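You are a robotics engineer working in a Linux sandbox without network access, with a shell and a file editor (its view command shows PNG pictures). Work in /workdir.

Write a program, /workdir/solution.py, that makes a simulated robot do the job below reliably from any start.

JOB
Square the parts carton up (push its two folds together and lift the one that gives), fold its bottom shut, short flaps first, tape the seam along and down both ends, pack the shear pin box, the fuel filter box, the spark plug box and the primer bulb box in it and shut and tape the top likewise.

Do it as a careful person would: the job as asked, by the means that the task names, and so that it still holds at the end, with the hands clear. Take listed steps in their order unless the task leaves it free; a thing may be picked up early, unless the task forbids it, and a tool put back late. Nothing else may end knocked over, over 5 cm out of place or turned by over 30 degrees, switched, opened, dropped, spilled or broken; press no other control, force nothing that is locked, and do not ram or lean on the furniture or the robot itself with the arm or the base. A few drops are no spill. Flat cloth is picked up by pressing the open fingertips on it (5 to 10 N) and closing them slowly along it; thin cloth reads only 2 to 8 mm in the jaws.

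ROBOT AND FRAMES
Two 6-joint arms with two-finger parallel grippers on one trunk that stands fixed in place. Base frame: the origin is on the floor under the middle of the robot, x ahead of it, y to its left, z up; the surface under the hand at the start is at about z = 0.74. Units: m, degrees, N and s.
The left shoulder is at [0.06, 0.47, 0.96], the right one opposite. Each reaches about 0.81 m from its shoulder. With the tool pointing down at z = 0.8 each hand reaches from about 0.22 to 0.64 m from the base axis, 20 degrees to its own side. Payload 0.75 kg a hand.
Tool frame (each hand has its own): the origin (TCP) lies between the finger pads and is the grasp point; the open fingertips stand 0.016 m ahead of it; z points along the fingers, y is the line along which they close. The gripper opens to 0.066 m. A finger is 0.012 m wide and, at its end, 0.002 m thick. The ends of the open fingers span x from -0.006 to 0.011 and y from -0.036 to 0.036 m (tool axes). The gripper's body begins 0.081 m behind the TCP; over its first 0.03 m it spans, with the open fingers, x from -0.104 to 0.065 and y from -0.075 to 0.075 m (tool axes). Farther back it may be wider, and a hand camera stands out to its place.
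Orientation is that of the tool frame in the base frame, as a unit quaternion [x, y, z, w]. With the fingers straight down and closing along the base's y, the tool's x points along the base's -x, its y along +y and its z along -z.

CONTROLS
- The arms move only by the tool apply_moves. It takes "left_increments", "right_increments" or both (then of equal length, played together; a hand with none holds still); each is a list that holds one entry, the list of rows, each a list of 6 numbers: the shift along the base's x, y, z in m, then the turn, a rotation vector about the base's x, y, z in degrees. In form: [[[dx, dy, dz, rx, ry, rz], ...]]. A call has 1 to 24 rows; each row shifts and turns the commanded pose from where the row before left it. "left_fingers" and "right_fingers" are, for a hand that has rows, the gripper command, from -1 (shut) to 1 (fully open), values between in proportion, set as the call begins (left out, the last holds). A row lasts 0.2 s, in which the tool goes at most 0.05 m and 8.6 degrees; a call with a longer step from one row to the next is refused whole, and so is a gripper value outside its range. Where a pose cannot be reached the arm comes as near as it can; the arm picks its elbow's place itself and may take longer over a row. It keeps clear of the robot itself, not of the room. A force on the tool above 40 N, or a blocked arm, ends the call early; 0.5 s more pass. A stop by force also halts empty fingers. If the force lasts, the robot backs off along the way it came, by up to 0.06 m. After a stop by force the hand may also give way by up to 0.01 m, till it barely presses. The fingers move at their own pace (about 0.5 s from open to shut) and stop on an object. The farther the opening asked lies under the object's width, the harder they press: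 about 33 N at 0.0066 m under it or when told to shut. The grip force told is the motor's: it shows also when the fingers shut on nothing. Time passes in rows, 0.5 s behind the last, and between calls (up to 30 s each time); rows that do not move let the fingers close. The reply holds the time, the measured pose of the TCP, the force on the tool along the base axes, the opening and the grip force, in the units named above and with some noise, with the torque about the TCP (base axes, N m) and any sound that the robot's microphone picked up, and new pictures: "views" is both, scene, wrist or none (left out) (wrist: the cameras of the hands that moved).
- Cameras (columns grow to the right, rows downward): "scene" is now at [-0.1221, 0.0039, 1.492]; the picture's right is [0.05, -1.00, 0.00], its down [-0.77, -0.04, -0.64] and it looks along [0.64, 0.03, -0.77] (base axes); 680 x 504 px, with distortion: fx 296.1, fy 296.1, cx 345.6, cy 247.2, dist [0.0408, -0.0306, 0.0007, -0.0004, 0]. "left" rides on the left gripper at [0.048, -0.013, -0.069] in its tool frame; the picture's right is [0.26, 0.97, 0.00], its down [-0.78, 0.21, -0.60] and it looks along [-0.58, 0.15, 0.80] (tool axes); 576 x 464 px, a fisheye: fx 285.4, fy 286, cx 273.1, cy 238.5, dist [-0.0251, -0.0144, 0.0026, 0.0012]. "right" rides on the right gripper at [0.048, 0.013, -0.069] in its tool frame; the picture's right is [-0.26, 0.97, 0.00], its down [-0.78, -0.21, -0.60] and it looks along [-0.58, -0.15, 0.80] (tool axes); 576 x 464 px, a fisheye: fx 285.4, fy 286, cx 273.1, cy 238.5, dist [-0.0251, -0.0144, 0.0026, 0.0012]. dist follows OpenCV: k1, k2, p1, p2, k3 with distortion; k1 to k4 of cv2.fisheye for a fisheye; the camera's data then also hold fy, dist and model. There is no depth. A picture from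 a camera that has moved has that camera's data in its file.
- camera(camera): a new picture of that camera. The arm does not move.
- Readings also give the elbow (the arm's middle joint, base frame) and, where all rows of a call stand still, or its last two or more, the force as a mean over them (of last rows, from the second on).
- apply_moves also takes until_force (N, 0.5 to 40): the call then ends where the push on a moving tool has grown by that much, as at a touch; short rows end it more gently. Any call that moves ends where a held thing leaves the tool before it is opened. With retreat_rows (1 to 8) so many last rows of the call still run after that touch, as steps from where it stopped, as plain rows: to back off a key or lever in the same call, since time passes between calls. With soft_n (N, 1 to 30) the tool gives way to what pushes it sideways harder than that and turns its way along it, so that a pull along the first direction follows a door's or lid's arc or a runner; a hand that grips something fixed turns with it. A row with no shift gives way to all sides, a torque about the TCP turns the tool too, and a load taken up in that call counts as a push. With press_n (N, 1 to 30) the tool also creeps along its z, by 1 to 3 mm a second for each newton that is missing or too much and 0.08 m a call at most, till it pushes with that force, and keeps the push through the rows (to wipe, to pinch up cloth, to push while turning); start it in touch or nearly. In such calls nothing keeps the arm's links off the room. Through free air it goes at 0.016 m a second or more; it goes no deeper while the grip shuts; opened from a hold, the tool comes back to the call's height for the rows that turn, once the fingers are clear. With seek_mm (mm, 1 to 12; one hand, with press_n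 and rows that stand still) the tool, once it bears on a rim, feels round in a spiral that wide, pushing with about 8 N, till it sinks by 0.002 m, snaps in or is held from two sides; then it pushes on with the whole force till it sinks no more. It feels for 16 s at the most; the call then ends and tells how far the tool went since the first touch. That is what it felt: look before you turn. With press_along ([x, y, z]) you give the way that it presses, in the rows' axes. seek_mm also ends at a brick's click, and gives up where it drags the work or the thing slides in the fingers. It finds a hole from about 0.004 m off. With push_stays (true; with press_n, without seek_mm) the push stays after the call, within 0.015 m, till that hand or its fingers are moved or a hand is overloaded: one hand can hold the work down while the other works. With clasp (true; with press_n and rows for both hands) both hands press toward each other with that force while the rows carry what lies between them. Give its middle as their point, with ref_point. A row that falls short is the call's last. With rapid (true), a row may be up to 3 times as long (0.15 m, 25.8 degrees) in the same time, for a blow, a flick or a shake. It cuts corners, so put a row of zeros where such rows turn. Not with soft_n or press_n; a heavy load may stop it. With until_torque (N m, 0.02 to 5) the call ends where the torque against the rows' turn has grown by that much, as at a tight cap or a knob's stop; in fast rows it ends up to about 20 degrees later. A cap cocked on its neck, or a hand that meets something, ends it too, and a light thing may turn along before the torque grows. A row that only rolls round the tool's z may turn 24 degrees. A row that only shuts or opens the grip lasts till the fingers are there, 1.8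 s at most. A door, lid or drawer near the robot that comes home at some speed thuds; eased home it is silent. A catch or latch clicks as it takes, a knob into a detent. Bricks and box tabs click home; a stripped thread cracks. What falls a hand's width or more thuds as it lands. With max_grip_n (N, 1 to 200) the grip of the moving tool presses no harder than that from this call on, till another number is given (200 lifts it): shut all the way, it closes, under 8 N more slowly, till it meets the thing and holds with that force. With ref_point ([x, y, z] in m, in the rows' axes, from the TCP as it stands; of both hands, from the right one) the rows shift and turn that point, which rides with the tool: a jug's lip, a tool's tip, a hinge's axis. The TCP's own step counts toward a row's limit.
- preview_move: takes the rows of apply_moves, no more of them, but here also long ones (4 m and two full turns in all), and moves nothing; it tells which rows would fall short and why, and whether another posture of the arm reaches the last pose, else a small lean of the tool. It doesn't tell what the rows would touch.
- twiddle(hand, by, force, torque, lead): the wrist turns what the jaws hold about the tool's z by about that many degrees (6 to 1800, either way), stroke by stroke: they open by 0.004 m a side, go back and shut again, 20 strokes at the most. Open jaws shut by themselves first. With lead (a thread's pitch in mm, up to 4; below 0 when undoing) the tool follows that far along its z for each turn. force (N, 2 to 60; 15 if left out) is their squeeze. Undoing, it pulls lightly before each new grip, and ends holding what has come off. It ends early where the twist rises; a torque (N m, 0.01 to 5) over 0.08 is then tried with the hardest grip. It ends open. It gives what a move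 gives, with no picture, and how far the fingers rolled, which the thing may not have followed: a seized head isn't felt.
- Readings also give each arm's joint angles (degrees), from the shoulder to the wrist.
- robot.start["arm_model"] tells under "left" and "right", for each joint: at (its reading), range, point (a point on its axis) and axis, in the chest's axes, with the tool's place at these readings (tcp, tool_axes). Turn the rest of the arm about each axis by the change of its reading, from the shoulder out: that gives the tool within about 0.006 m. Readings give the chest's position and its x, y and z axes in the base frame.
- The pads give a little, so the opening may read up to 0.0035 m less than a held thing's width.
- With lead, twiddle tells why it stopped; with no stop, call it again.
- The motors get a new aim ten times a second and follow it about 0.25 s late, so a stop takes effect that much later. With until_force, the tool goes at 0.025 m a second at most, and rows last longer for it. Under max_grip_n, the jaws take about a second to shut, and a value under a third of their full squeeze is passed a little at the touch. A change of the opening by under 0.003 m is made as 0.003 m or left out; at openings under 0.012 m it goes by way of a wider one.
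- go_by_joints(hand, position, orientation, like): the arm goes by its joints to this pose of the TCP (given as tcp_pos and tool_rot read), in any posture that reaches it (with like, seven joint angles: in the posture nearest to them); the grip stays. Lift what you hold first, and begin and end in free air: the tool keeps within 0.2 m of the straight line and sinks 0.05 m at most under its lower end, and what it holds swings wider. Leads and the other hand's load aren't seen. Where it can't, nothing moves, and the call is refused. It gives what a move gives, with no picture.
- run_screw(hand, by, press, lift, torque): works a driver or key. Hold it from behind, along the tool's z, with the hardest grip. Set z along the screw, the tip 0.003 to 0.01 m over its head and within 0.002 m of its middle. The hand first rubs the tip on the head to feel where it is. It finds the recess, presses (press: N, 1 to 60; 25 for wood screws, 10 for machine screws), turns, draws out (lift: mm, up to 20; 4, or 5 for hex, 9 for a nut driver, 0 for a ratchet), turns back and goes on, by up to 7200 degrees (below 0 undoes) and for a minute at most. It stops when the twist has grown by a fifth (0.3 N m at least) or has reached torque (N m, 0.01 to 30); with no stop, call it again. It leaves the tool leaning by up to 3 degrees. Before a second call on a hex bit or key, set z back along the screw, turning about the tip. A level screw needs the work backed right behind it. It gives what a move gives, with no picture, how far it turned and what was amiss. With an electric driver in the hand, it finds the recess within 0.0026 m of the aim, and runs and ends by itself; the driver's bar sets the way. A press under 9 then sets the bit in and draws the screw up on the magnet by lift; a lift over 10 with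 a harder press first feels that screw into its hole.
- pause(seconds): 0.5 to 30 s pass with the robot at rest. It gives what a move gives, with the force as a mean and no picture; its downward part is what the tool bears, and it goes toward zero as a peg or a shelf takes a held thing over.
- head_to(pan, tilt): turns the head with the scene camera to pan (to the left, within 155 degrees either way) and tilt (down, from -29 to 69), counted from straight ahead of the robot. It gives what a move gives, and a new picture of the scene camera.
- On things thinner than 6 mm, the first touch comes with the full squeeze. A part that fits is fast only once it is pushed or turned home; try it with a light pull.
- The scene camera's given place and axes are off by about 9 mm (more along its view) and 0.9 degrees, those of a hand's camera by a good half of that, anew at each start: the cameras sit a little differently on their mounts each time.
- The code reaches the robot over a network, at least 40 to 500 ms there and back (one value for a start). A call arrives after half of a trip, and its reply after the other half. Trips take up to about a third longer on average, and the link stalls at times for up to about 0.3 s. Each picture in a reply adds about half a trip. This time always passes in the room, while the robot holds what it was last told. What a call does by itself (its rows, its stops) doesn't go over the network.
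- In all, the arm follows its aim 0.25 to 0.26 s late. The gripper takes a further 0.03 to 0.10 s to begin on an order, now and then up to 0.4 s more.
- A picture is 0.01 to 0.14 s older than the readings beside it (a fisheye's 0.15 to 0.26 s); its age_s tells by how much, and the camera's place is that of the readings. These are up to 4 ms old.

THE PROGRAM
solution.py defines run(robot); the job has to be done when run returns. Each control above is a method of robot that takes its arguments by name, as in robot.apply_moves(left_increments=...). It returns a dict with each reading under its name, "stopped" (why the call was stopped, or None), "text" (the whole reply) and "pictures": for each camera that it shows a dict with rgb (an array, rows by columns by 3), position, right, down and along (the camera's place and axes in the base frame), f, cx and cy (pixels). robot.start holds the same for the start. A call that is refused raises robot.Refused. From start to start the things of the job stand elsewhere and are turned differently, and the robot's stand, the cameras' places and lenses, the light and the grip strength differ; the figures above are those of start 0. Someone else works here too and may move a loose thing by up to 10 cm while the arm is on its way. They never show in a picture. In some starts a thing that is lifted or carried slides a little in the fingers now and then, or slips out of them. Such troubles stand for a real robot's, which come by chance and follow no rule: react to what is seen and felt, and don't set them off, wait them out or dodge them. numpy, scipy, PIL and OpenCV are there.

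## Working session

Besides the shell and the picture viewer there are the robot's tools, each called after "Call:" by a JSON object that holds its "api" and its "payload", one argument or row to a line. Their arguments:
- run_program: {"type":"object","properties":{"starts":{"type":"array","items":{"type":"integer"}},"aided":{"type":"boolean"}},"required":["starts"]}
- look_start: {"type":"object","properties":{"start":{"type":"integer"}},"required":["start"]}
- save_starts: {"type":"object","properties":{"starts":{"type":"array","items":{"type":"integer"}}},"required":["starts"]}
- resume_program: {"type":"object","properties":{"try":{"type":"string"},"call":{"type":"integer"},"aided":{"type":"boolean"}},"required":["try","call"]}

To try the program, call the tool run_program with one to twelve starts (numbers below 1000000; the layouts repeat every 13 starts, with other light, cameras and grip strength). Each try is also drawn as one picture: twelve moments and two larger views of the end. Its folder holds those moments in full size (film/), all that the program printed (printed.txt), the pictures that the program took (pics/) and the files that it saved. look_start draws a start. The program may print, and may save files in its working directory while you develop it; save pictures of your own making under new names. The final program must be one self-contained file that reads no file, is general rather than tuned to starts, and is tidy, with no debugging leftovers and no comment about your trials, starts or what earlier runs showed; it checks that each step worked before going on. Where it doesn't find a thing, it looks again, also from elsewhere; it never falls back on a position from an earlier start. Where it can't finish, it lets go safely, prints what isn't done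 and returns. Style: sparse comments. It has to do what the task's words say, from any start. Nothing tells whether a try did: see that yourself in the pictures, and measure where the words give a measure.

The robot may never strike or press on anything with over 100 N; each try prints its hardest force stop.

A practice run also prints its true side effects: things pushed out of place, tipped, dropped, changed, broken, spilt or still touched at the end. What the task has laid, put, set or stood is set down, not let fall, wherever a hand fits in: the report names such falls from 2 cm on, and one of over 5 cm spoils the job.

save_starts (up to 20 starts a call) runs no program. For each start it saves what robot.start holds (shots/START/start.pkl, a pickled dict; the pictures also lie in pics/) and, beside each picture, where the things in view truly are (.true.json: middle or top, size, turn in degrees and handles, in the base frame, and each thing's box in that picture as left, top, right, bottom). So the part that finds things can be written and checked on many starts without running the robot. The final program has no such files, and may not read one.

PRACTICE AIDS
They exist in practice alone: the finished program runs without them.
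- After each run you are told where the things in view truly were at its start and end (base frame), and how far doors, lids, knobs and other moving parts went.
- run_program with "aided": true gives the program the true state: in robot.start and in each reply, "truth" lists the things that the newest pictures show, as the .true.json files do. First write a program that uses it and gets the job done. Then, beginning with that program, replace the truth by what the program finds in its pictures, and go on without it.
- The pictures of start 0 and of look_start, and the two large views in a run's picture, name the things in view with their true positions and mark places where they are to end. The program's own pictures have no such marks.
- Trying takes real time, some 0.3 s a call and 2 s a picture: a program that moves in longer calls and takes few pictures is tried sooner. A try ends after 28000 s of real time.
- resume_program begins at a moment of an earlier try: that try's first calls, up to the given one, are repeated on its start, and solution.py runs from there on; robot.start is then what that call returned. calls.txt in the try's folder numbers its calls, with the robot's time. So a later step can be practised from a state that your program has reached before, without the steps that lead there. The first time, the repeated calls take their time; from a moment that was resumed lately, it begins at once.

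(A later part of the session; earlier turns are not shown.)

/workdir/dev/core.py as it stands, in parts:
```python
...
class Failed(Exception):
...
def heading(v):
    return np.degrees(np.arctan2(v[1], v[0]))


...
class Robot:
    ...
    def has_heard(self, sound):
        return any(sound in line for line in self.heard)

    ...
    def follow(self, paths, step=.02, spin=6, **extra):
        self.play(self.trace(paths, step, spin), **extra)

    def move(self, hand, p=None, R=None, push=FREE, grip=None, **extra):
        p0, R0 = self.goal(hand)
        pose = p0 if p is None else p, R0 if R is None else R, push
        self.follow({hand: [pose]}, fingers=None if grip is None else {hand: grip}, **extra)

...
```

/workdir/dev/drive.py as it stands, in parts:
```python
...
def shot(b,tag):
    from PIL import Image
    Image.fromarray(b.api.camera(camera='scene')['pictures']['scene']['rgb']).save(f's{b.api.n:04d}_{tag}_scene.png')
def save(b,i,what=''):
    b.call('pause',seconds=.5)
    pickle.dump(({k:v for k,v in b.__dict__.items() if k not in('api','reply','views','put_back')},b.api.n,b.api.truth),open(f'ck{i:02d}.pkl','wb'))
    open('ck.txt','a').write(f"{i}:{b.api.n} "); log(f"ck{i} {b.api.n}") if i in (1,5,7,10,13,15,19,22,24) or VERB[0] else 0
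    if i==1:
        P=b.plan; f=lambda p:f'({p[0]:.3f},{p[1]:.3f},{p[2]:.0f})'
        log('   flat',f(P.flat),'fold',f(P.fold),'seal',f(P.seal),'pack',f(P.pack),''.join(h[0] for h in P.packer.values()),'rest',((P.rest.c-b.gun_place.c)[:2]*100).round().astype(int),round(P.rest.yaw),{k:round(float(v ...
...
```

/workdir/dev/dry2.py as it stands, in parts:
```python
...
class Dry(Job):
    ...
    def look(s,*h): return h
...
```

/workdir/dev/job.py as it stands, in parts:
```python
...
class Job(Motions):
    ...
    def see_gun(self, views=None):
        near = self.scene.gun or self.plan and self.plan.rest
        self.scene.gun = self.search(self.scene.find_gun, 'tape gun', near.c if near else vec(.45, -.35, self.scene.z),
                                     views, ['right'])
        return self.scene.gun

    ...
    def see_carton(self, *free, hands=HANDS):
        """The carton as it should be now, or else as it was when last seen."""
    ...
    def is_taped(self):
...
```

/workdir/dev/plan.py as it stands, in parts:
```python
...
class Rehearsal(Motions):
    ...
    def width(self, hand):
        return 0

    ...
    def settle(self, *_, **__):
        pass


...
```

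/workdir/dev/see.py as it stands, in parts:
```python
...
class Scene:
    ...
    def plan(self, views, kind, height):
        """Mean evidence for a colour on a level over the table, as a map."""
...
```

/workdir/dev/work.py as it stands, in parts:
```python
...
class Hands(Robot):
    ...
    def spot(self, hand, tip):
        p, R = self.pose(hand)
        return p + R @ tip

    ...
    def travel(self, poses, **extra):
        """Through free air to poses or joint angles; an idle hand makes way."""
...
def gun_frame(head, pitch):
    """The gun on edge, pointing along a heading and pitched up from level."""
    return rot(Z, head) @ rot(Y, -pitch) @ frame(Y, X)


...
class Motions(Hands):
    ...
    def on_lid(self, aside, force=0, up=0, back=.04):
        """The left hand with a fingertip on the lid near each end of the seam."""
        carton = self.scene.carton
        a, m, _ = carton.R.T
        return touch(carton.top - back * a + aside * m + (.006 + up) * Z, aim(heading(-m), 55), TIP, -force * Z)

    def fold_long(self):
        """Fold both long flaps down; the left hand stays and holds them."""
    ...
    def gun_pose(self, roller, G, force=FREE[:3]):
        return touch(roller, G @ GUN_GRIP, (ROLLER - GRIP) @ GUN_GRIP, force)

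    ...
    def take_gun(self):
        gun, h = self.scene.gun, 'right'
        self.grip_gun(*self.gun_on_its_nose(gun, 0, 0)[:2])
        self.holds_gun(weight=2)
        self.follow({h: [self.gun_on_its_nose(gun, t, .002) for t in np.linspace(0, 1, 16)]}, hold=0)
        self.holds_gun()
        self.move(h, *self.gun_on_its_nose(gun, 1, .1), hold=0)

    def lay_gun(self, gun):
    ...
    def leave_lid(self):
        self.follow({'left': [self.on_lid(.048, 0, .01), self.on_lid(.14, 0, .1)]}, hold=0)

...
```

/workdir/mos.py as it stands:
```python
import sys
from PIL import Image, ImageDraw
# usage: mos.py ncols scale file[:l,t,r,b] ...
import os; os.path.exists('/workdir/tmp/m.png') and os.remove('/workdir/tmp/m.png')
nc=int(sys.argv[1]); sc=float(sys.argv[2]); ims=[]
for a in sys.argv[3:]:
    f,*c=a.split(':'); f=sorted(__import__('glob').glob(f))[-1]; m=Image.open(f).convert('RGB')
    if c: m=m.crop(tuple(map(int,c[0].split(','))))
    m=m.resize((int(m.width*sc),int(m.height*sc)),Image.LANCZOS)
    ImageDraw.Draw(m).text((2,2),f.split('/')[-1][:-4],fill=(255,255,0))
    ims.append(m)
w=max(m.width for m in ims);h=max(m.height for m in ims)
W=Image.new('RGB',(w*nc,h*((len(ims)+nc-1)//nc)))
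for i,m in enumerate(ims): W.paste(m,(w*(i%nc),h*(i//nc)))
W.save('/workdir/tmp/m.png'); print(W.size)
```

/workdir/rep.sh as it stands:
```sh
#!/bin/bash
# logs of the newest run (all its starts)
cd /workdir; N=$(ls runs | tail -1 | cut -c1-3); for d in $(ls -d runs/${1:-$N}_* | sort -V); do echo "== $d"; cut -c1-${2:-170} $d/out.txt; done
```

```bash
cd /workdir && ./rep.sh
```

```text
== runs/073_start1
   [296] fit sta (409,-95,-9.0) a90 s61 l90 r90 d(-5,-2,4.9) q0.96 | a92 s98/93 l86/91
   [312] s136 m-3 z18 p-100 | s137 m0 z20 p-100 F[-13  -9 -11] w21.7 
   [313] s132 m-2 z-54 p-100 | s130 m0 z-46 p-100 F[ 5  3 -4] w21.7 
   [314] s131 m-1 z-48 p-100 | s130 m0 z-46 p-100 F[-3 -1 -8] w21.7 
   [315] s130 m-1 z-46 p-100 | s130 m0 z-46 p-100 F[ 3  2 -5] w21.7 
   [316] s112 m0 z-46 p-99 | s116 m-0 z-46 p-100 F[11  3 -3] w22.0 rip
   [317] s95 m3 z37 p-98 | s107 m0 z35 p-100 F[ 2  0 -6] w21.7 rip
   [318] s72 m1 z13 p-99 | s81 m-0 z16 p-100 F[-1  0 -4] w21.7 
  !! call 319 heard: snap, rip
   [319] s37 m-4 z9 p-89 | s45 m-0 z13 p-90 F[-7 -4 -7] w21.7 snap, rip
   [320] s42 m-1 z8 p-89 | s45 m-0 z9 p-90 F[0 1 0] w21.7 rip
   [323] s-87 m-1 z8 p-91 | s-80 m0 z9 p-92 F[5 5 7] w21.7 rip, rip, rip
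   [326] s-124 m-2 z-12 p-150 | s-127 m0 z-12 p-150 F[-2  1 -5] w21.7 rip, rip
   [327] s-112 m-5 z-9 p-151 | s-121 m0 z-12 p-150 F[-5  3 -6] w22.0 
   [328] s-105 m-4 z-8 p-151 | s-112 m0 z-12 p-150 F[-6  2 -6] w22.7 
   [329] s-101 m-2 z-10 p-150 | s-105 m-0 z-12 p-150 F[-7  5 -4] w23.4 
   [330] s-99 m-1 z-10 p-150 | s-101 m-0 z-12 p-150 F[-8  3 -4] w23.8 
   [331] s-97 m-2 z-37 p-150 | s-99 m-0 z-39 p-150 F[-3  1 -3] w24.1 
   [332] s-97 m-2 z-64 p-150 | s-99 m0 z-67 p-150 F[-3  0 -3] w24.1 
   [333] s-106 m10 z-53 p-120 | s-99 m0 z-67 p-120 F[-11  -4   1] w24.1 
   [335] s-123 m-0 z35 p-115 | s-124 m0 z36 p-115 F[-1  1 -4] w24.1 
  !! call 336 heard: snap
   [348] fit sta (415,-88,-11.1) a90 s61 l89 r91 d(6,7,-2.1) q0.95 | a92 s97/93 l90/90
   [355] taped True #######........... #.########........ 0.99 rrsrrrrrrrs
ck13 356
```

```bash
cd /workdir && cat dev/unfold.py; grep -n "snap" runs/064*/out.txt runs/057*/out.txt | cut -c1-150 | head -20; python3 mos.py 1 1.5 runs/073_start1/walls*.png
```

```text
from dbg import *
from see import *
def unfold(views,c,px=.001):
    """lid and end walls, unfolded; best view per face"""
    a,m,_=c.R.T; top=c.top+.003*Z; w=np.arange(-.085,.085,px); out=[]
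    for n,origin,d,L in ((-a,top-.104*a-.11*Z,Z,.11),(Z,top-.104*a,a,.208),(a,top+.104*a,-Z,.11)):
        P=origin+np.arange(0,L,px)[None,:,None]*d-w[:,None,None]*m; mid=P.mean((0,1))
        v=max(views,key=lambda v:unit(v.p-mid)@n*(unit(mid-v.p)@v.R[:,2]>.6))
        out.append(cv2.remap(v.rgb,v.project(P).astype(np.float32),None,cv2.INTER_LINEAR)); out[-1][:,0]=(0,255,0)
    return np.hstack(out)
def walls(b):
    c=b.see_carton(); a,m,_=c.R.T; views=[]
    views=b.watch(c.c)+b.face(c.top-.104*a-.03*Z,-a)+b.face(c.top+.104*a-.03*Z,a)
    pickle.dump((views,c),open(f'walls{b.api.n}.pkl','wb'))
    from PIL import Image
    Image.fromarray(np.vstack([cv2.resize(unfold(views,c),(1284,510))[100:410],cv2.resize(np.hstack([v.rgb for v in views[1:]]),(1284,345))])).save(f'walls{b.api.n}.png')
runs/064_start0/out.txt:12:  !! call 362 heard: snap
runs/064_start0/out.txt:13:   [362] s-120 m10 z-62 p-121 | s-117 m0 z-70 p-120 w22.4 snap
runs/064_start0/out.txt:15:   > rip rip rip, rip rip, rip, rip rip rip snap -7
runs/064_start0/out.txt:26:  !! call 442 heard: snap
runs/064_start0/out.txt:27:   [442] s-114 m9 z-60 p-121 | s-114 m0 z-69 p-120 w22.6 snap
runs/064_start0/out.txt:29:   > rip rip rip, rip rip, rip, rip rip rip rip snap -6
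runs/064_start0/out.txt:41:  !! call 515 heard: snap
runs/057_start0/out.txt:22:  !! call 333 heard: snap
runs/057_start0/out.txt:23:   > ['heard: rip', 'heard: rip', 'heard: rip', 'heard: rip', 'heard: rip, rip, rip', 'heard: rip', 'heard: rip', 'heard: s
runs/057_start0/out.txt:52:  !! call 584 heard: snap
runs/057_start0/out.txt:53:   > ['heard: rip, rip', 'heard: rip', 'heard: rip', 'heard: rip, rip, rip', 'heard: rip, rip', 'heard: snap'] -0.003020909
(642, 255)
```

View /workdir/tmp/m.png

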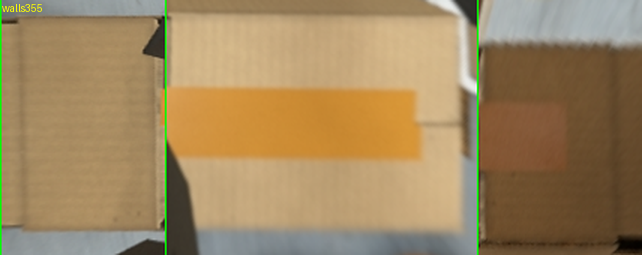

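```bash
cd /workdir/dev && cat > x1.py <<'E'
from PIL import Image
def tape(self, low=-150):
        carton, h, r = self.scene.carton, 'right', .0125
        a, top, end = carton.R[:, 0], carton.top + .002 * Z, LONG + r
        def pose(s, z, pitch, along=0, up=0):
            return self.gun_pose(top + s * a + z * Z, gun_frame(heading(-a), pitch), along * a + up * Z)
        def roll(*stops,pic=0):
            n=len(self.heard); self.follow({h: [pose(*stop) for stop in stops]}, step=.006, spin=3)
            ro = self.spot(h, (ROLLER - GRIP) @ GUN_GRIP) - top; F=self.reply['right_force']@carton.R; Tq=self.reply['right_wrist_torque']@carton.R; gf=self.reply['right_gripper_force']
            self.api.camera(camera='scene'); T=self.api.fresh; g=T.get('red tape gun',{})
            log(f"[{self.api.n}]",np.round(np.array(stops[-1][:2])*1e3),f"s{ro@a*1e3:.0f} z{ro[2]*1e3:.0f} F{np.round(F).astype(int)} T{Tq[1]:.2f} w{self.width(h)*1e3:.1f} g{gf:.0f}",g.get('centre'),g.get('tilt'),T.get('inside',{}).get('top'),*[x[7:] for x in self.heard[n:]])
            if pic:
                for v in self.look(*HANDS): Image.fromarray(v.rgb).save(f'p{pic}_{v.hand}.png')
                shot(self,f'p{pic}'); log(g) if pic==1 else 0
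        self.move('left', *self.on_lid(-.012, 18))
        self.travel({h: pose(-end - .03, .04, -115)}, hold=0)
        roll((-end-.015,-.01,low)); self.settle(h); roll((-end-.012,-.012,low),pic=1)
        for k,d in enumerate(np.arange(0,.061,.006)):
            roll((-end+d,-.012,low),(-end+d,-.04,low),(-end+d,-.012,low),pic=2*(k==5)+3*(k==10))
            if self.has_heard('rip'): roll((-end+d,-.012,low),pic=4); break
        roll((-end-.02,-.012,low)); roll((-end-.03,.04,-115))
        raise Failed('end')
def seal(s):
    s.fold_long(); s.see_carton(hands=['right']); s.see_gun(); s.take_gun(); save(s,30); s.heard=[]; tape(s)
Job.seal=seal
E
echo '{"snap":0,"run":"071","step":12,"stop":13,"pre":"exec(open(\"/workdir/dev/x1.py\").read())"}' > cfg.json
```

```text
(no output)
```

Call:
{"api": "resume_program", "payload": {
  "try": "071_start1",
  "call": 282,
  "aided": true
}}

```text
start 1: the program ran to its end; ended at 646 s after 64 calls; force stops 0; side effects: parcel back bottom is still touched; parcel gun is still touched; parcel front bottom is still touched; picture: runs/074_start1/film.png
truly, at the start (base frame, m): shear pin box middle [0.346, -0.28, 0.752], turned 173.0 degrees; parts carton inside top [0.376, 0.022, 0.813], turned -88.0 degrees; fuel filter box middle [0.414, 0.189, 0.758], turned -82.0 degrees; spark plug box middle [0.344, 0.232, 0.753], turned -99.0 degrees; primer bulb box middle [0.454, -0.253, 0.756], turned -66.0 degrees; parts carton back bottom flap middle [0.339, -0.119, 0.751], turned to 0.0 degrees (shut 90.0, open 0.0); parts carton back wall middle [0.423, -0.116, 0.751], turned to 178.0 degrees (shut 90.0, open 0.0); parts carton left bottom flap middle [0.337, 0.051, 0.748], turned to 0.0 degrees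 (shut 90.0, open 0.0); parts carton front bottom flap middle [0.335, 0.021, 0.742], turned to 0.0 degrees (shut 90.0, open 0.0); parts carton back top flap middle [0.507, -0.113, 0.751], turned to 0.0 degrees (shut 90.0, open 0.0); parts carton left wall middle [0.417, 0.054, 0.748], turned to 2.0 degrees (shut 90.0, open 0.0); parts carton left top flap middle [0.497, 0.057, 0.748], turned to 0.0 degrees (shut 90.0, open 0.0); parts carton front top flap middle [0.502, 0.027, 0.742], turned to 0.0 degrees (shut 90.0, open 0.0)
truly, at the end (base frame, m): shear pin box middle [0.365, -0.635, 0.752], turned 152.0 degrees; parts carton inside top [0.408, -0.093, 0.901], turned 166.0 degrees; fuel filter box middle [0.533, 0.308, 0.758], turned -19.0 degrees; spark plug box middle [0.356, 0.325, 0.753], turned 154.0 degrees; parts carton right bottom flap middle [0.345, -0.076, 0.901], turned to 93.3 degrees (shut 90.0, open 0.0); parts carton back bottom flap middle [0.402, -0.129, 0.907], turned to 90.7 degrees (shut 90.0, open 0.0); parts carton front bottom flap middle [0.417, -0.058, 0.911], turned to 83.7 degrees (shut 90.0, open 0.0); parts carton right wall middle [0.311, -0.068, 0.859], turned to 91.3 degrees (shut 90.0, open 0.0); red tape gun middle [0.248, -0.059, 1.094], turned -4.0 degrees; parts carton back wall middle [0.393, -0.163, 0.859], turned to 88.6 degrees (shut 90.0, open 0.0); parts carton right top flap middle [0.311, -0.068, 0.779], turned to 1.1 degrees (shut 90.0, open 0.0); parts carton back top flap middle [0.393, -0.163, 0.775], turned to 0.2 degrees (shut 90.0, open 0.0); leaflet middle [0.752, -0.016, 0.873], turned -98.0 degrees
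truly, parts that move: parts carton back bottom flap turns from 90 (shut) to 0 (open) degrees: 0 at the start, -4.1 to 90.7 on the way, 90.7 at the end; parts carton back wall turns from 90 (shut) to 0 (open) degrees: 178 at the start, 88.5 to 178 on the way, 88.6 at the end; parts carton left bottom flap turns from 90 (shut) to 0 (open) degrees: 0 at the start, 0 to 96.7 on the way, 96.7 at the end; parts carton front bottom flap turns from 90 (shut) to 0 (open) degrees: 0 at the start, 0 to 90.5 on the way, 83.7 at the end; parts carton back top flap turns from 90 (shut) to 0 (open) degrees: 0 at the start, 0 to 1.8 on the way, 0.2 at the end; parts carton left wall turns from 90 (shut) to 0 (open) degrees: 2 at the start, 2 to 91.5 on the way, 91.4 at the end; parts carton left top flap turns from 90 (shut) to 0 (open) degrees: 0 at the start, 0 to 0 on the way, 0 at the end; parts carton front top flap turns from 90 (shut) to 0 (open) degrees: 0 at the start, -0.1 to 1.5 on the way, 1.4 at the end
```

```bash
cd /workdir && ./rep.sh "" 400; cat runs/074_start1/ck.txt; D=runs/074_start1; python3 mos.py 3 .9 $D/*p1_scene.png $D/p1_left.png $D/p1_right.png $D/*p2_scene.png $D/p2_left.png $D/p2_right.png
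```

```text
== runs/074_start1
   [297] fit sta (410,-93,-10.0) a90 s61 l90 r90 d(-4,-0,3.9) q0.96 | a91 s97/93 l84/91
[320] [-132.  -10.] s-132 z-8 F[ 0 -1 -4] T0.32 w21.7 g25 [0.185, -0.047, 1.015] 91 [0.407, -0.093, 0.901]
[324] [-128.  -12.] s-127 z-13 F[ 0 -1 -6] T0.17 w21.7 g25 [0.188, -0.051, 1.01] 91 [0.407, -0.093, 0.901]
{'name': 'red tape gun', 'centre': [0.188, -0.051, 1.01], 'size': [0.307, 0.125, 0.058], 'yaw': -9.0, 'tilt': 91, 'foot_top_z': [0.879, 1.141], 'handles': [[0.1, -0.037, 1.042]]}
[330] [-116.  -12.] s-115 z-16 F[-1  1 -6] T0.32 w21.7 g25 [0.2, -0.053, 1.007] 90 [0.407, -0.093, 0.901]
[332] [-110.  -12.] s-112 z-17 F[-2  1 -8] T0.51 w22.0 g25 [0.204, -0.053, 1.005] 91 [0.407, -0.093, 0.901]
[334] [-104.  -12.] s-109 z-19 F[-4  1 -6] T0.74 w22.4 g26 [0.209, -0.053, 1.002] 91 [0.407, -0.093, 0.901] rip
[336] [-104.  -12.] s-108 z-18 F[-5  3 -6] T0.76 w22.4 g25 [0.209, -0.052, 1.003] 91 [0.408, -0.093, 0.901]
[342] [-136.  -12.] s-134 z-11 F[ 2 -3 -5] T0.47 w22.4 g25 [0.181, -0.05, 1.007] 91 [0.408, -0.093, 0.901]
[345] [-146.   40.] s-146 z37 F[ 2  0 -6] T0.26 w22.4 g25 [0.248, -0.059, 1.094] 92 [0.408, -0.093, 0.901]
FAILED shutting and taping the bottom | end | tape:22 < seal:24 < go:73 < run:52
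[346] at l [361 -87 924] e[-10  -2   1] F[ 0 -1 20] w66 | r [ 212  -56 1140] e[ 0  2 -3] F[ 2 -1 -6] w22
30:314 Traceback (most recent call last):
  File "/workdir/mos.py", line 7, in <module>
    f,*c=a.split(':'); f=sorted(__import__('glob').glob(f))[-1]; m=Image.open(f).convert('RGB')
                         ~~~~~~~~~~~~~~~~~~~~~~~~~~~~~~~~~~^^^^
IndexError: list index out of range
```

```bash
cd /workdir && D=runs/074_start1; python3 mos.py 3 1.2 $D/*p1_scene.png:200,60,620,400 $D/p1_left.png $D/p1_right.png $D/*p4_scene.png:200,60,620,400 $D/p4_left.png $D/p4_right.png
```

```text
(2073, 1112)
```

View /workdir/tmp/m.png

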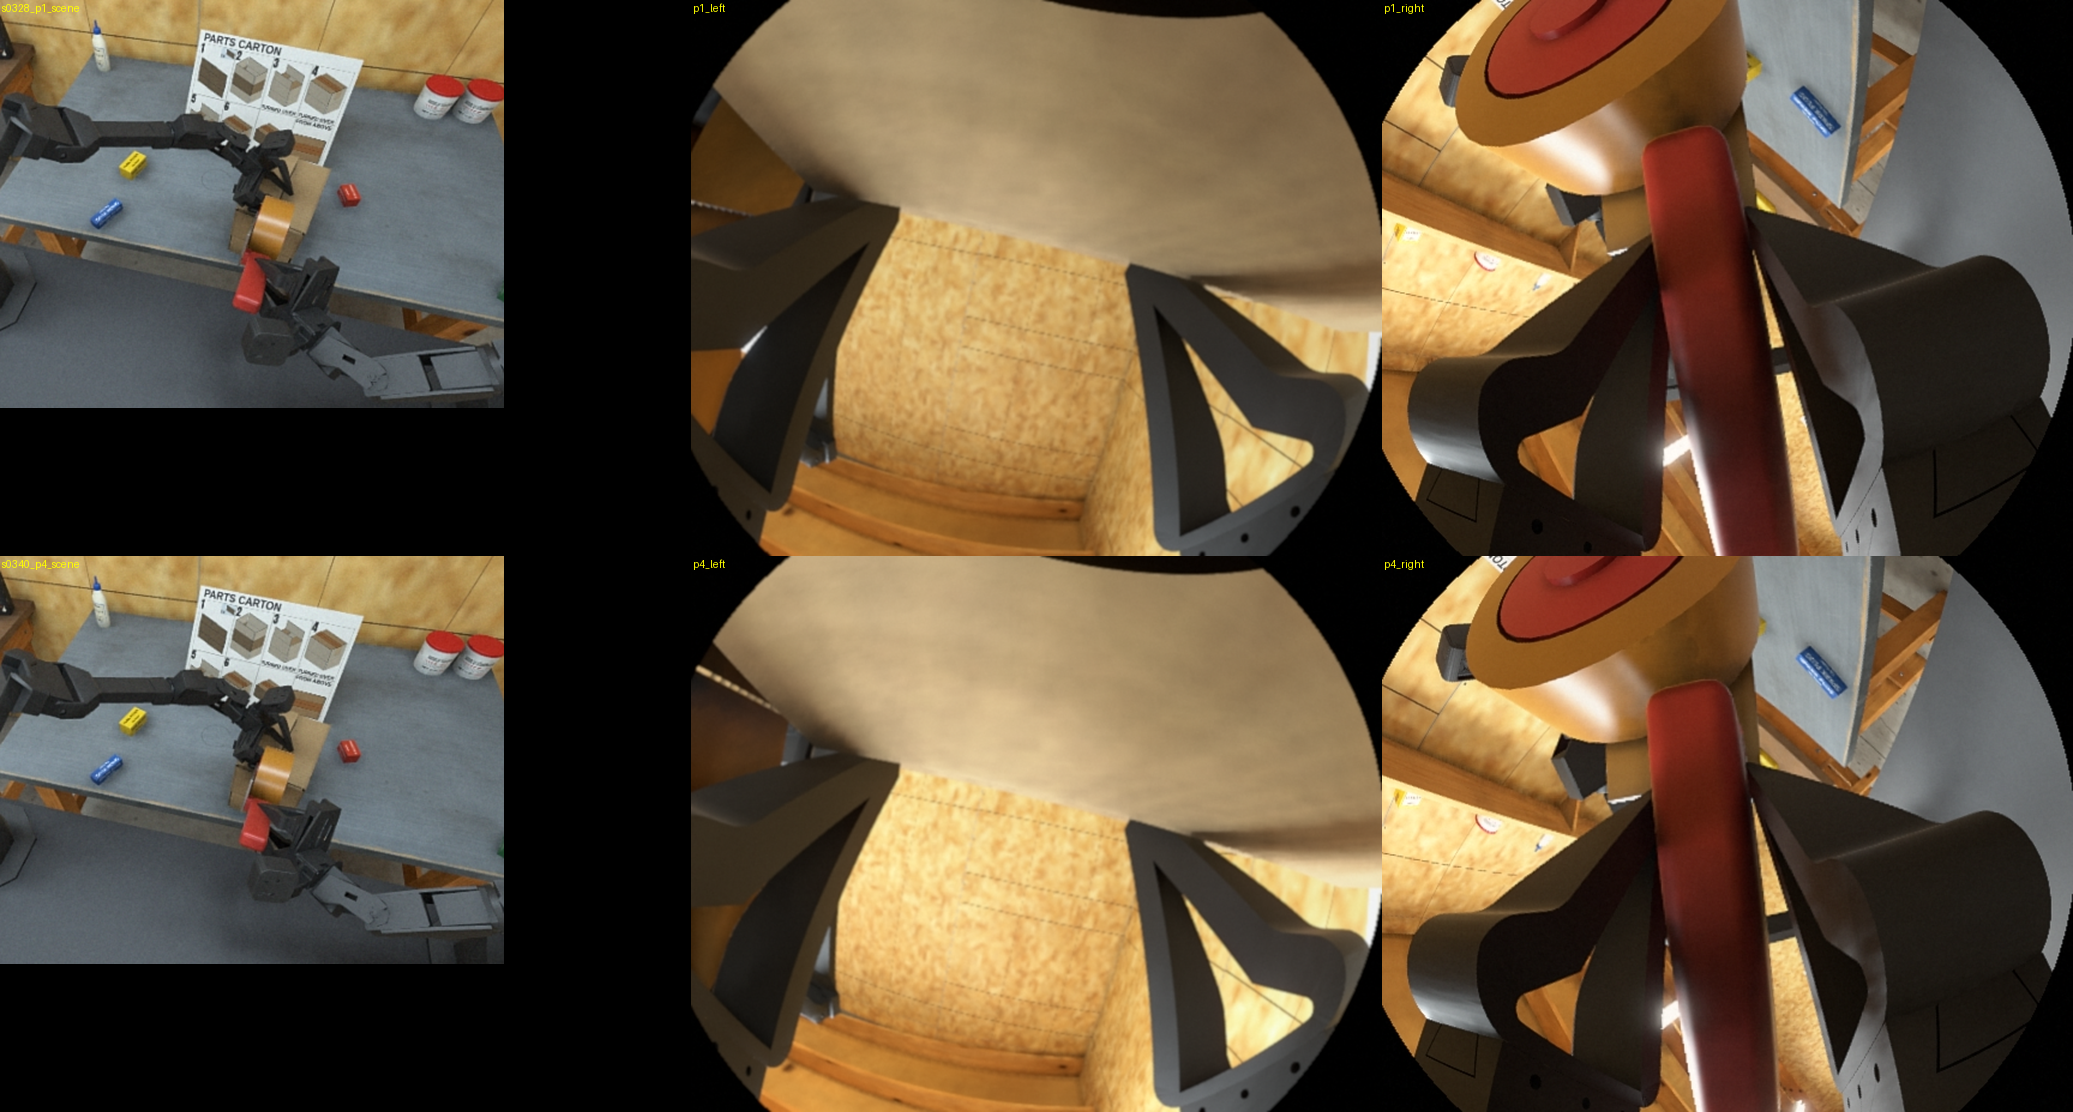

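```bash
cd /workdir/dev && cat > x1.py <<'E'
from PIL import Image
def tape(self, low=-150):
        carton, h, r = self.scene.carton, 'right', .0125
        a, top, end = carton.R[:, 0], carton.top + .002 * Z, LONG + r
        def pose(s, z, pitch, along=0, up=0):
            return self.gun_pose(top + s * a + z * Z, gun_frame(heading(-a), pitch), along * a + up * Z)
        def roll(*stops):
            n=len(self.heard); self.follow({h: [pose(*stop) for stop in stops]}, step=.006, spin=3)
            ro = self.spot(h, (ROLLER - GRIP) @ GUN_GRIP) - top; F=self.reply['right_force']@carton.R; Tq=self.reply['right_wrist_torque']@carton.R
            self.api.camera(camera='scene'); T=self.api.fresh; g=T.get('red tape gun',{})
            log(f"[{self.api.n}]",np.round(np.array(stops[-1][:2])*1e3),f"s{ro@a*1e3:.0f} z{ro[2]*1e3:.0f} true z{(g.get('foot_top_z',[0])[0]+r-.909)*1e3:.0f} F{np.round(F).astype(int)} T{Tq[1]:.2f} w{self.width(h)*1e3:.1f}",T.get('inside',{}).get('top',[0])[0],*[x[7:] for x in self.heard[n:]])
        self.move('left', *self.on_lid(-.012, 15))
        self.travel({h: pose(end + .02, .02, -100)}, hold=0)
        self.move(h, *pose(end + .014, -.046, -100)); self.settle(h)
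        roll((end,-.046,-100)); roll((end-.004,-.046,-100)); roll((end-.004,-.046,-100,-5.5))
        for z in (-.03,-.015,-.005,.002): roll((end-.004,z,-100,-5.5,1))
        roll((end-.007,.008,-100,-4,-1)); roll((end-.012,r,-100,-3,-3)); roll((.095,r,-100,-2,-6)); roll((.08,r,-95,-2,-7)); roll((.05,r,-90,-2,-7)); roll((.05,r,-90,0,-7))
        self.follow({'left': [self.on_lid(-.012), self.on_lid(-.012, 0, .008), self.on_lid(.048, 0, .008), self.on_lid(.048), self.on_lid(.048, 18)]}, step=.008)
        r0=r-.004
        roll((-.04, r0, -88, -2, -7), (-.075, r0, -92, -2, -7))
        roll((-.075, r0, -105, 0, -4), (-.09, r0, -120, 0, -4)); roll((-LONG, r0, -132, -1, -5)); roll((-end, r0 - .002, -142, -2, -3))
        roll((-end - .008, -.004, low, 0, -1), (-end - .006, -.012, low, 0, -1))
        for d in (0,.006,.012): roll((-end+d,-.012,low))
        for z in (-.025,-.04,-.055,-.067): roll((-end+d,z,low))
        for p in (-140,-130,-120): roll((-end+d,z,p))
        roll((-end-.025,z,-125)); roll((-end-.03,.04,-115))
def seal(s):
    s.heard=[]; tape(s); s.lay_gun(s.plan.rest); s.leave_lid(); s.is_taped()
Job.seal=seal
E
cp ../runs/074_start1/ck30.pkl ../runs/074_start1/ck12.pkl
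echo '{"snap":0,"run":"074","step":12,"stop":13,"pre":"exec(open(\"/workdir/dev/x1.py\").read())"}' > cfg.json
```

```text
(no output)
```

Call:
{"api": "resume_program", "payload": {
  "try": "074_start1",
  "call": 314,
  "aided": true
}}

```text
start 1: the program ran to its end; ended at 699 s after 73 calls; force stops 1, the hardest at 44 N; side effects: parcel back bottom is still touched; parcel front bottom is still touched; parcel gun is still touched; picture: runs/075_start1/film.png
truly, at the start (base frame, m): shear pin box middle [0.346, -0.28, 0.752], turned 173.0 degrees; parts carton inside top [0.376, 0.022, 0.813], turned -88.0 degrees; fuel filter box middle [0.414, 0.189, 0.758], turned -82.0 degrees; spark plug box middle [0.344, 0.232, 0.753], turned -99.0 degrees; primer bulb box middle [0.454, -0.253, 0.756], turned -66.0 degrees; parts carton back bottom flap middle [0.339, -0.119, 0.751], turned to 0.0 degrees (shut 90.0, open 0.0); parts carton back wall middle [0.423, -0.116, 0.751], turned to 178.0 degrees (shut 90.0, open 0.0); parts carton left bottom flap middle [0.337, 0.051, 0.748], turned to 0.0 degrees (shut 90.0, open 0.0); parts carton front bottom flap middle [0.335, 0.021, 0.742], turned to 0.0 degrees (shut 90.0, open 0.0); parts carton back top flap middle [0.507, -0.113, 0.751], turned to 0.0 degrees (shut 90.0, open 0.0); parts carton left wall middle [0.417, 0.054, 0.748], turned to 2.0 degrees (shut 90.0, open 0.0); parts carton left top flap middle [0.497, 0.057, 0.748], turned to 0.0 degrees (shut 90.0, open 0.0); parts carton front top flap middle [0.502, 0.027, 0.742], turned to 0.0 degrees (shut 90.0, open 0.0)
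truly, at the end (base frame, m): parts carton middle [0.454, 0.05, 0.859], turned 160.0 degrees; shear pin box middle [0.365, -0.635, 0.752], turned 152.0 degrees; parts carton inside top [0.429, -0.017, 0.901], turned 160.0 degrees; fuel filter box middle [0.533, 0.308, 0.758], turned -19.0 degrees; spark plug box middle [0.356, 0.325, 0.753], turned 154.0 degrees; primer bulb box middle [0.562, -0.285, 0.756], turned -161.0 degrees; parts carton right bottom flap middle [0.364, 0.005, 0.901], turned to 93.2 degrees (shut 90.0, open 0.0); parts carton back bottom flap middle [0.411, -0.049, 0.913], turned to 80.2 degrees (shut 90.0, open 0.0); red tape gun middle [0.522, -0.451, 0.769], turned -21.0 degrees; parts carton back wall middle [0.399, -0.082, 0.859], turned to 92.7 degrees (shut 90.0, open 0.0); parts carton front bottom flap middle [0.443, 0.019, 0.92], turned to 69.0 degrees (shut 90.0, open 0.0); parts carton right wall middle [0.331, 0.019, 0.859], turned to 87.3 degrees (shut 90.0, open 0.0); parts carton left bottom flap middle [0.489, -0.037, 0.899], turned to 96.6 degrees (shut 90.0, open 0.0); parts carton right top flap middle [0.331, 0.019, 0.779], turned to 1.1 degrees (shut 90.0, open 0.0); parts carton back top flap middle [0.399, -0.083, 0.775], turned to -0.6 degrees (shut 90.0, open 0.0); parts carton front top flap middle [0.453, 0.048, 0.775], turned to 3.7 degrees (shut 90.0, open 0.0)
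truly, parts that move: parts carton back bottom flap turns from 90 (shut) to 0 (open) degrees: 0 at the start, -4.1 to 90.7 on the way, 80.2 at the end; parts carton back wall turns from 90 (shut) to 0 (open) degrees: 178 at the start, 88.5 to 178 on the way, 92.7 at the end; parts carton left bottom flap turns from 90 (shut) to 0 (open) degrees: 0 at the start, 0 to 96.7 on the way, 96.6 at the end; parts carton front bottom flap turns from 90 (shut) to 0 (open) degrees: 0 at the start, 0 to 90.5 on the way, 69 at the end; parts carton back top flap turns from 90 (shut) to 0 (open) degrees: 0 at the start, -1.6 to 1.8 on the way, -0.6 at the end; parts carton left wall turns from 90 (shut) to 0 (open) degrees: 2 at the start, 2 to 91.5 on the way, 91.1 at the end; parts carton left top flap turns from 90 (shut) to 0 (open) degrees: 0 at the start, -1.3 to 0 on the way, -1.3 at the end; parts carton front top flap turns from 90 (shut) to 0 (open) degrees: 0 at the start, -0.1 to 5 on the way, 3.7 at the end
```

```bash
cd /workdir && ./rep.sh; python3 mos.py 1 1.5 runs/075_start1/walls*.png
```

```text
== runs/075_start1
[322] [116. -46.] s262 z-80 true z-897 F[-5 -5 -4] T-0.15 w0.0 0.408
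[324] [112. -46.] s256 z-84 true z-897 F[-2 -2 -3] T-0.12 w0.0 0.408
[326] [112. -46.] s239 z-87 true z-897 F[-7 -7 -3] T-0.25 w0.0 0.408
[328] [112. -30.] s237 z-73 true z-897 F[-8 -7 -4] T-0.22 w0.0 0.408
[330] [112. -15.] s236 z-58 true z-897 F[-7 -6 -4] T-0.12 w0.0 0.408
[332] [112.  -5.] s238 z-47 true z-897 F[-7 -6 -4] T-0.22 w0.0 0.408
[334] [112.   2.] s237 z-43 true z-897 F[-1 -1 -1] T0.00 w0.0 0.408
[336] [109.   8.] s239 z-36 true z-897 F[-3 -4 -2] T0.03 w0.0 0.408
[338] [104.  12.] s235 z-38 true z-897 F[-6 -5 -4] T-0.17 w0.0 0.408
[340] [95. 12.] s228 z-43 true z-897 F[-1  0  0] T0.15 w0.0 0.408
[342] [80. 12.] s223 z-53 true z-897 F[5 4 2] T0.12 w0.0 0.408
[344] [50. 12.] s196 z-63 true z-897 F[-5 -4 -3] T-0.12 w0.0 0.408
[346] [50. 12.] s201 z-64 true z-897 F[-5 -4 -5] T-0.04 w0.0 0.408
[350] [-75.   8.] s67 z-72 true z-897 F[-3 -5 -4] T-0.04 w0.0 0.43
[352] [-90.   8.] s17 z-17 true z-897 F[-1  3  2] T0.03 w0.0 0.43
[354] [-104.    8.] s-22 z-14 true z-897 F[1 5 0] T0.18 w0.0 0.43
[356] [-116.    7.] s-51 z-6 true z-897 F[-1  4 -2] T0.05 w0.0 0.43
[358] [-122.  -12.] s-69 z-9 true z-897 F[ 0 -1 -2] T0.03 w0.0 0.43
[360] [-116.  -12.] s-62 z-7 true z-897 F[ 2 -3 -1] T0.18 w0.0 0.43
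[362] [-110.  -12.] s-58 z-7 true z-897 F[-1  4 -1] T-0.07 w0.0 0.43
[364] [-104.  -12.] s-53 z-6 true z-897 F[ 1  2 -2] T-0.16 w0.0 0.43
[366] [-104.  -25.] s-51 z-18 true z-897 F[ 1  1 -1] T0.09 w0.0 0.43
[368] [-104.  -40.] s-51 z-33 true z-897 F[-1  2 -1] T-0.23 w0.0 0.429
  !! call 369 right hand OOR: row 1 (row 1: the arm would meet the robot's body; short by 0.003 m and 0.0 degrees)
[370] [-104.  -55.] s-51 z-34 true z-897 F[ 2 -8  6] T0.50 w0.0 0.429
  !! call 371 right hand OOR: row 1 (row 1: the arm would meet the robot's body; short by 0.013 m and 1.0 degrees)
[372] [-104.  -67.] s-51 z-34 true z-897 F[ 2 -7  5] T0.44 w0.0 0.429
[374] [-104.  -67.] s-30 z-47 true z-897 F[-1  1  0] T-0.22 w0.0 0.429
[376] [-104.  -67.] s-13 z-58 true z-897 F[0 1 0] T-0.12 w0.0 0.429
[378] [-104.  -67.] s5 z-70 true z-897 F[-1 -4 -1] T-0.10 w0.0 0.429
[380] [-142.  -67.] s-39 z-69 true z-897 F[ 1 -1 -2] T0.14 w0.0 0.429
[382] [-146.   40.] s-26 z31 true z-897 F[ 0 -4 -4] T-0.03 w0.0 0.429
  !! call 386 stopped in row 23 (right hand): the force on the tool passed its limit at 44 N 
FAILED shutting and taping the bottom | stopped in row 23 (right hand): the force on the tool passed its limit at 44 N (the readings are from after the stop); the command
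[387] at l [371 -31 929] e[-11  -5   7] F[-1 -1  2] w66 | r [ 472 -461  792] e[0 0 0] F[0 0 1] w0Traceback (most recent call last):
  File "/workdir/mos.py", line 7, in <module>
    f,*c=a.split(':'); f=sorted(__import__('glob').glob(f))[-1]; m=Image.open(f).convert('RGB')
                         ~~~~~~~~~~~~~~~~~~~~~~~~~~~~~~~~~~^^^^
IndexError: list index out of range
```

View /workdir/tmp/m.png

```text
The path /workdir/tmp/m.png does not exist. Please provide a valid path.
```

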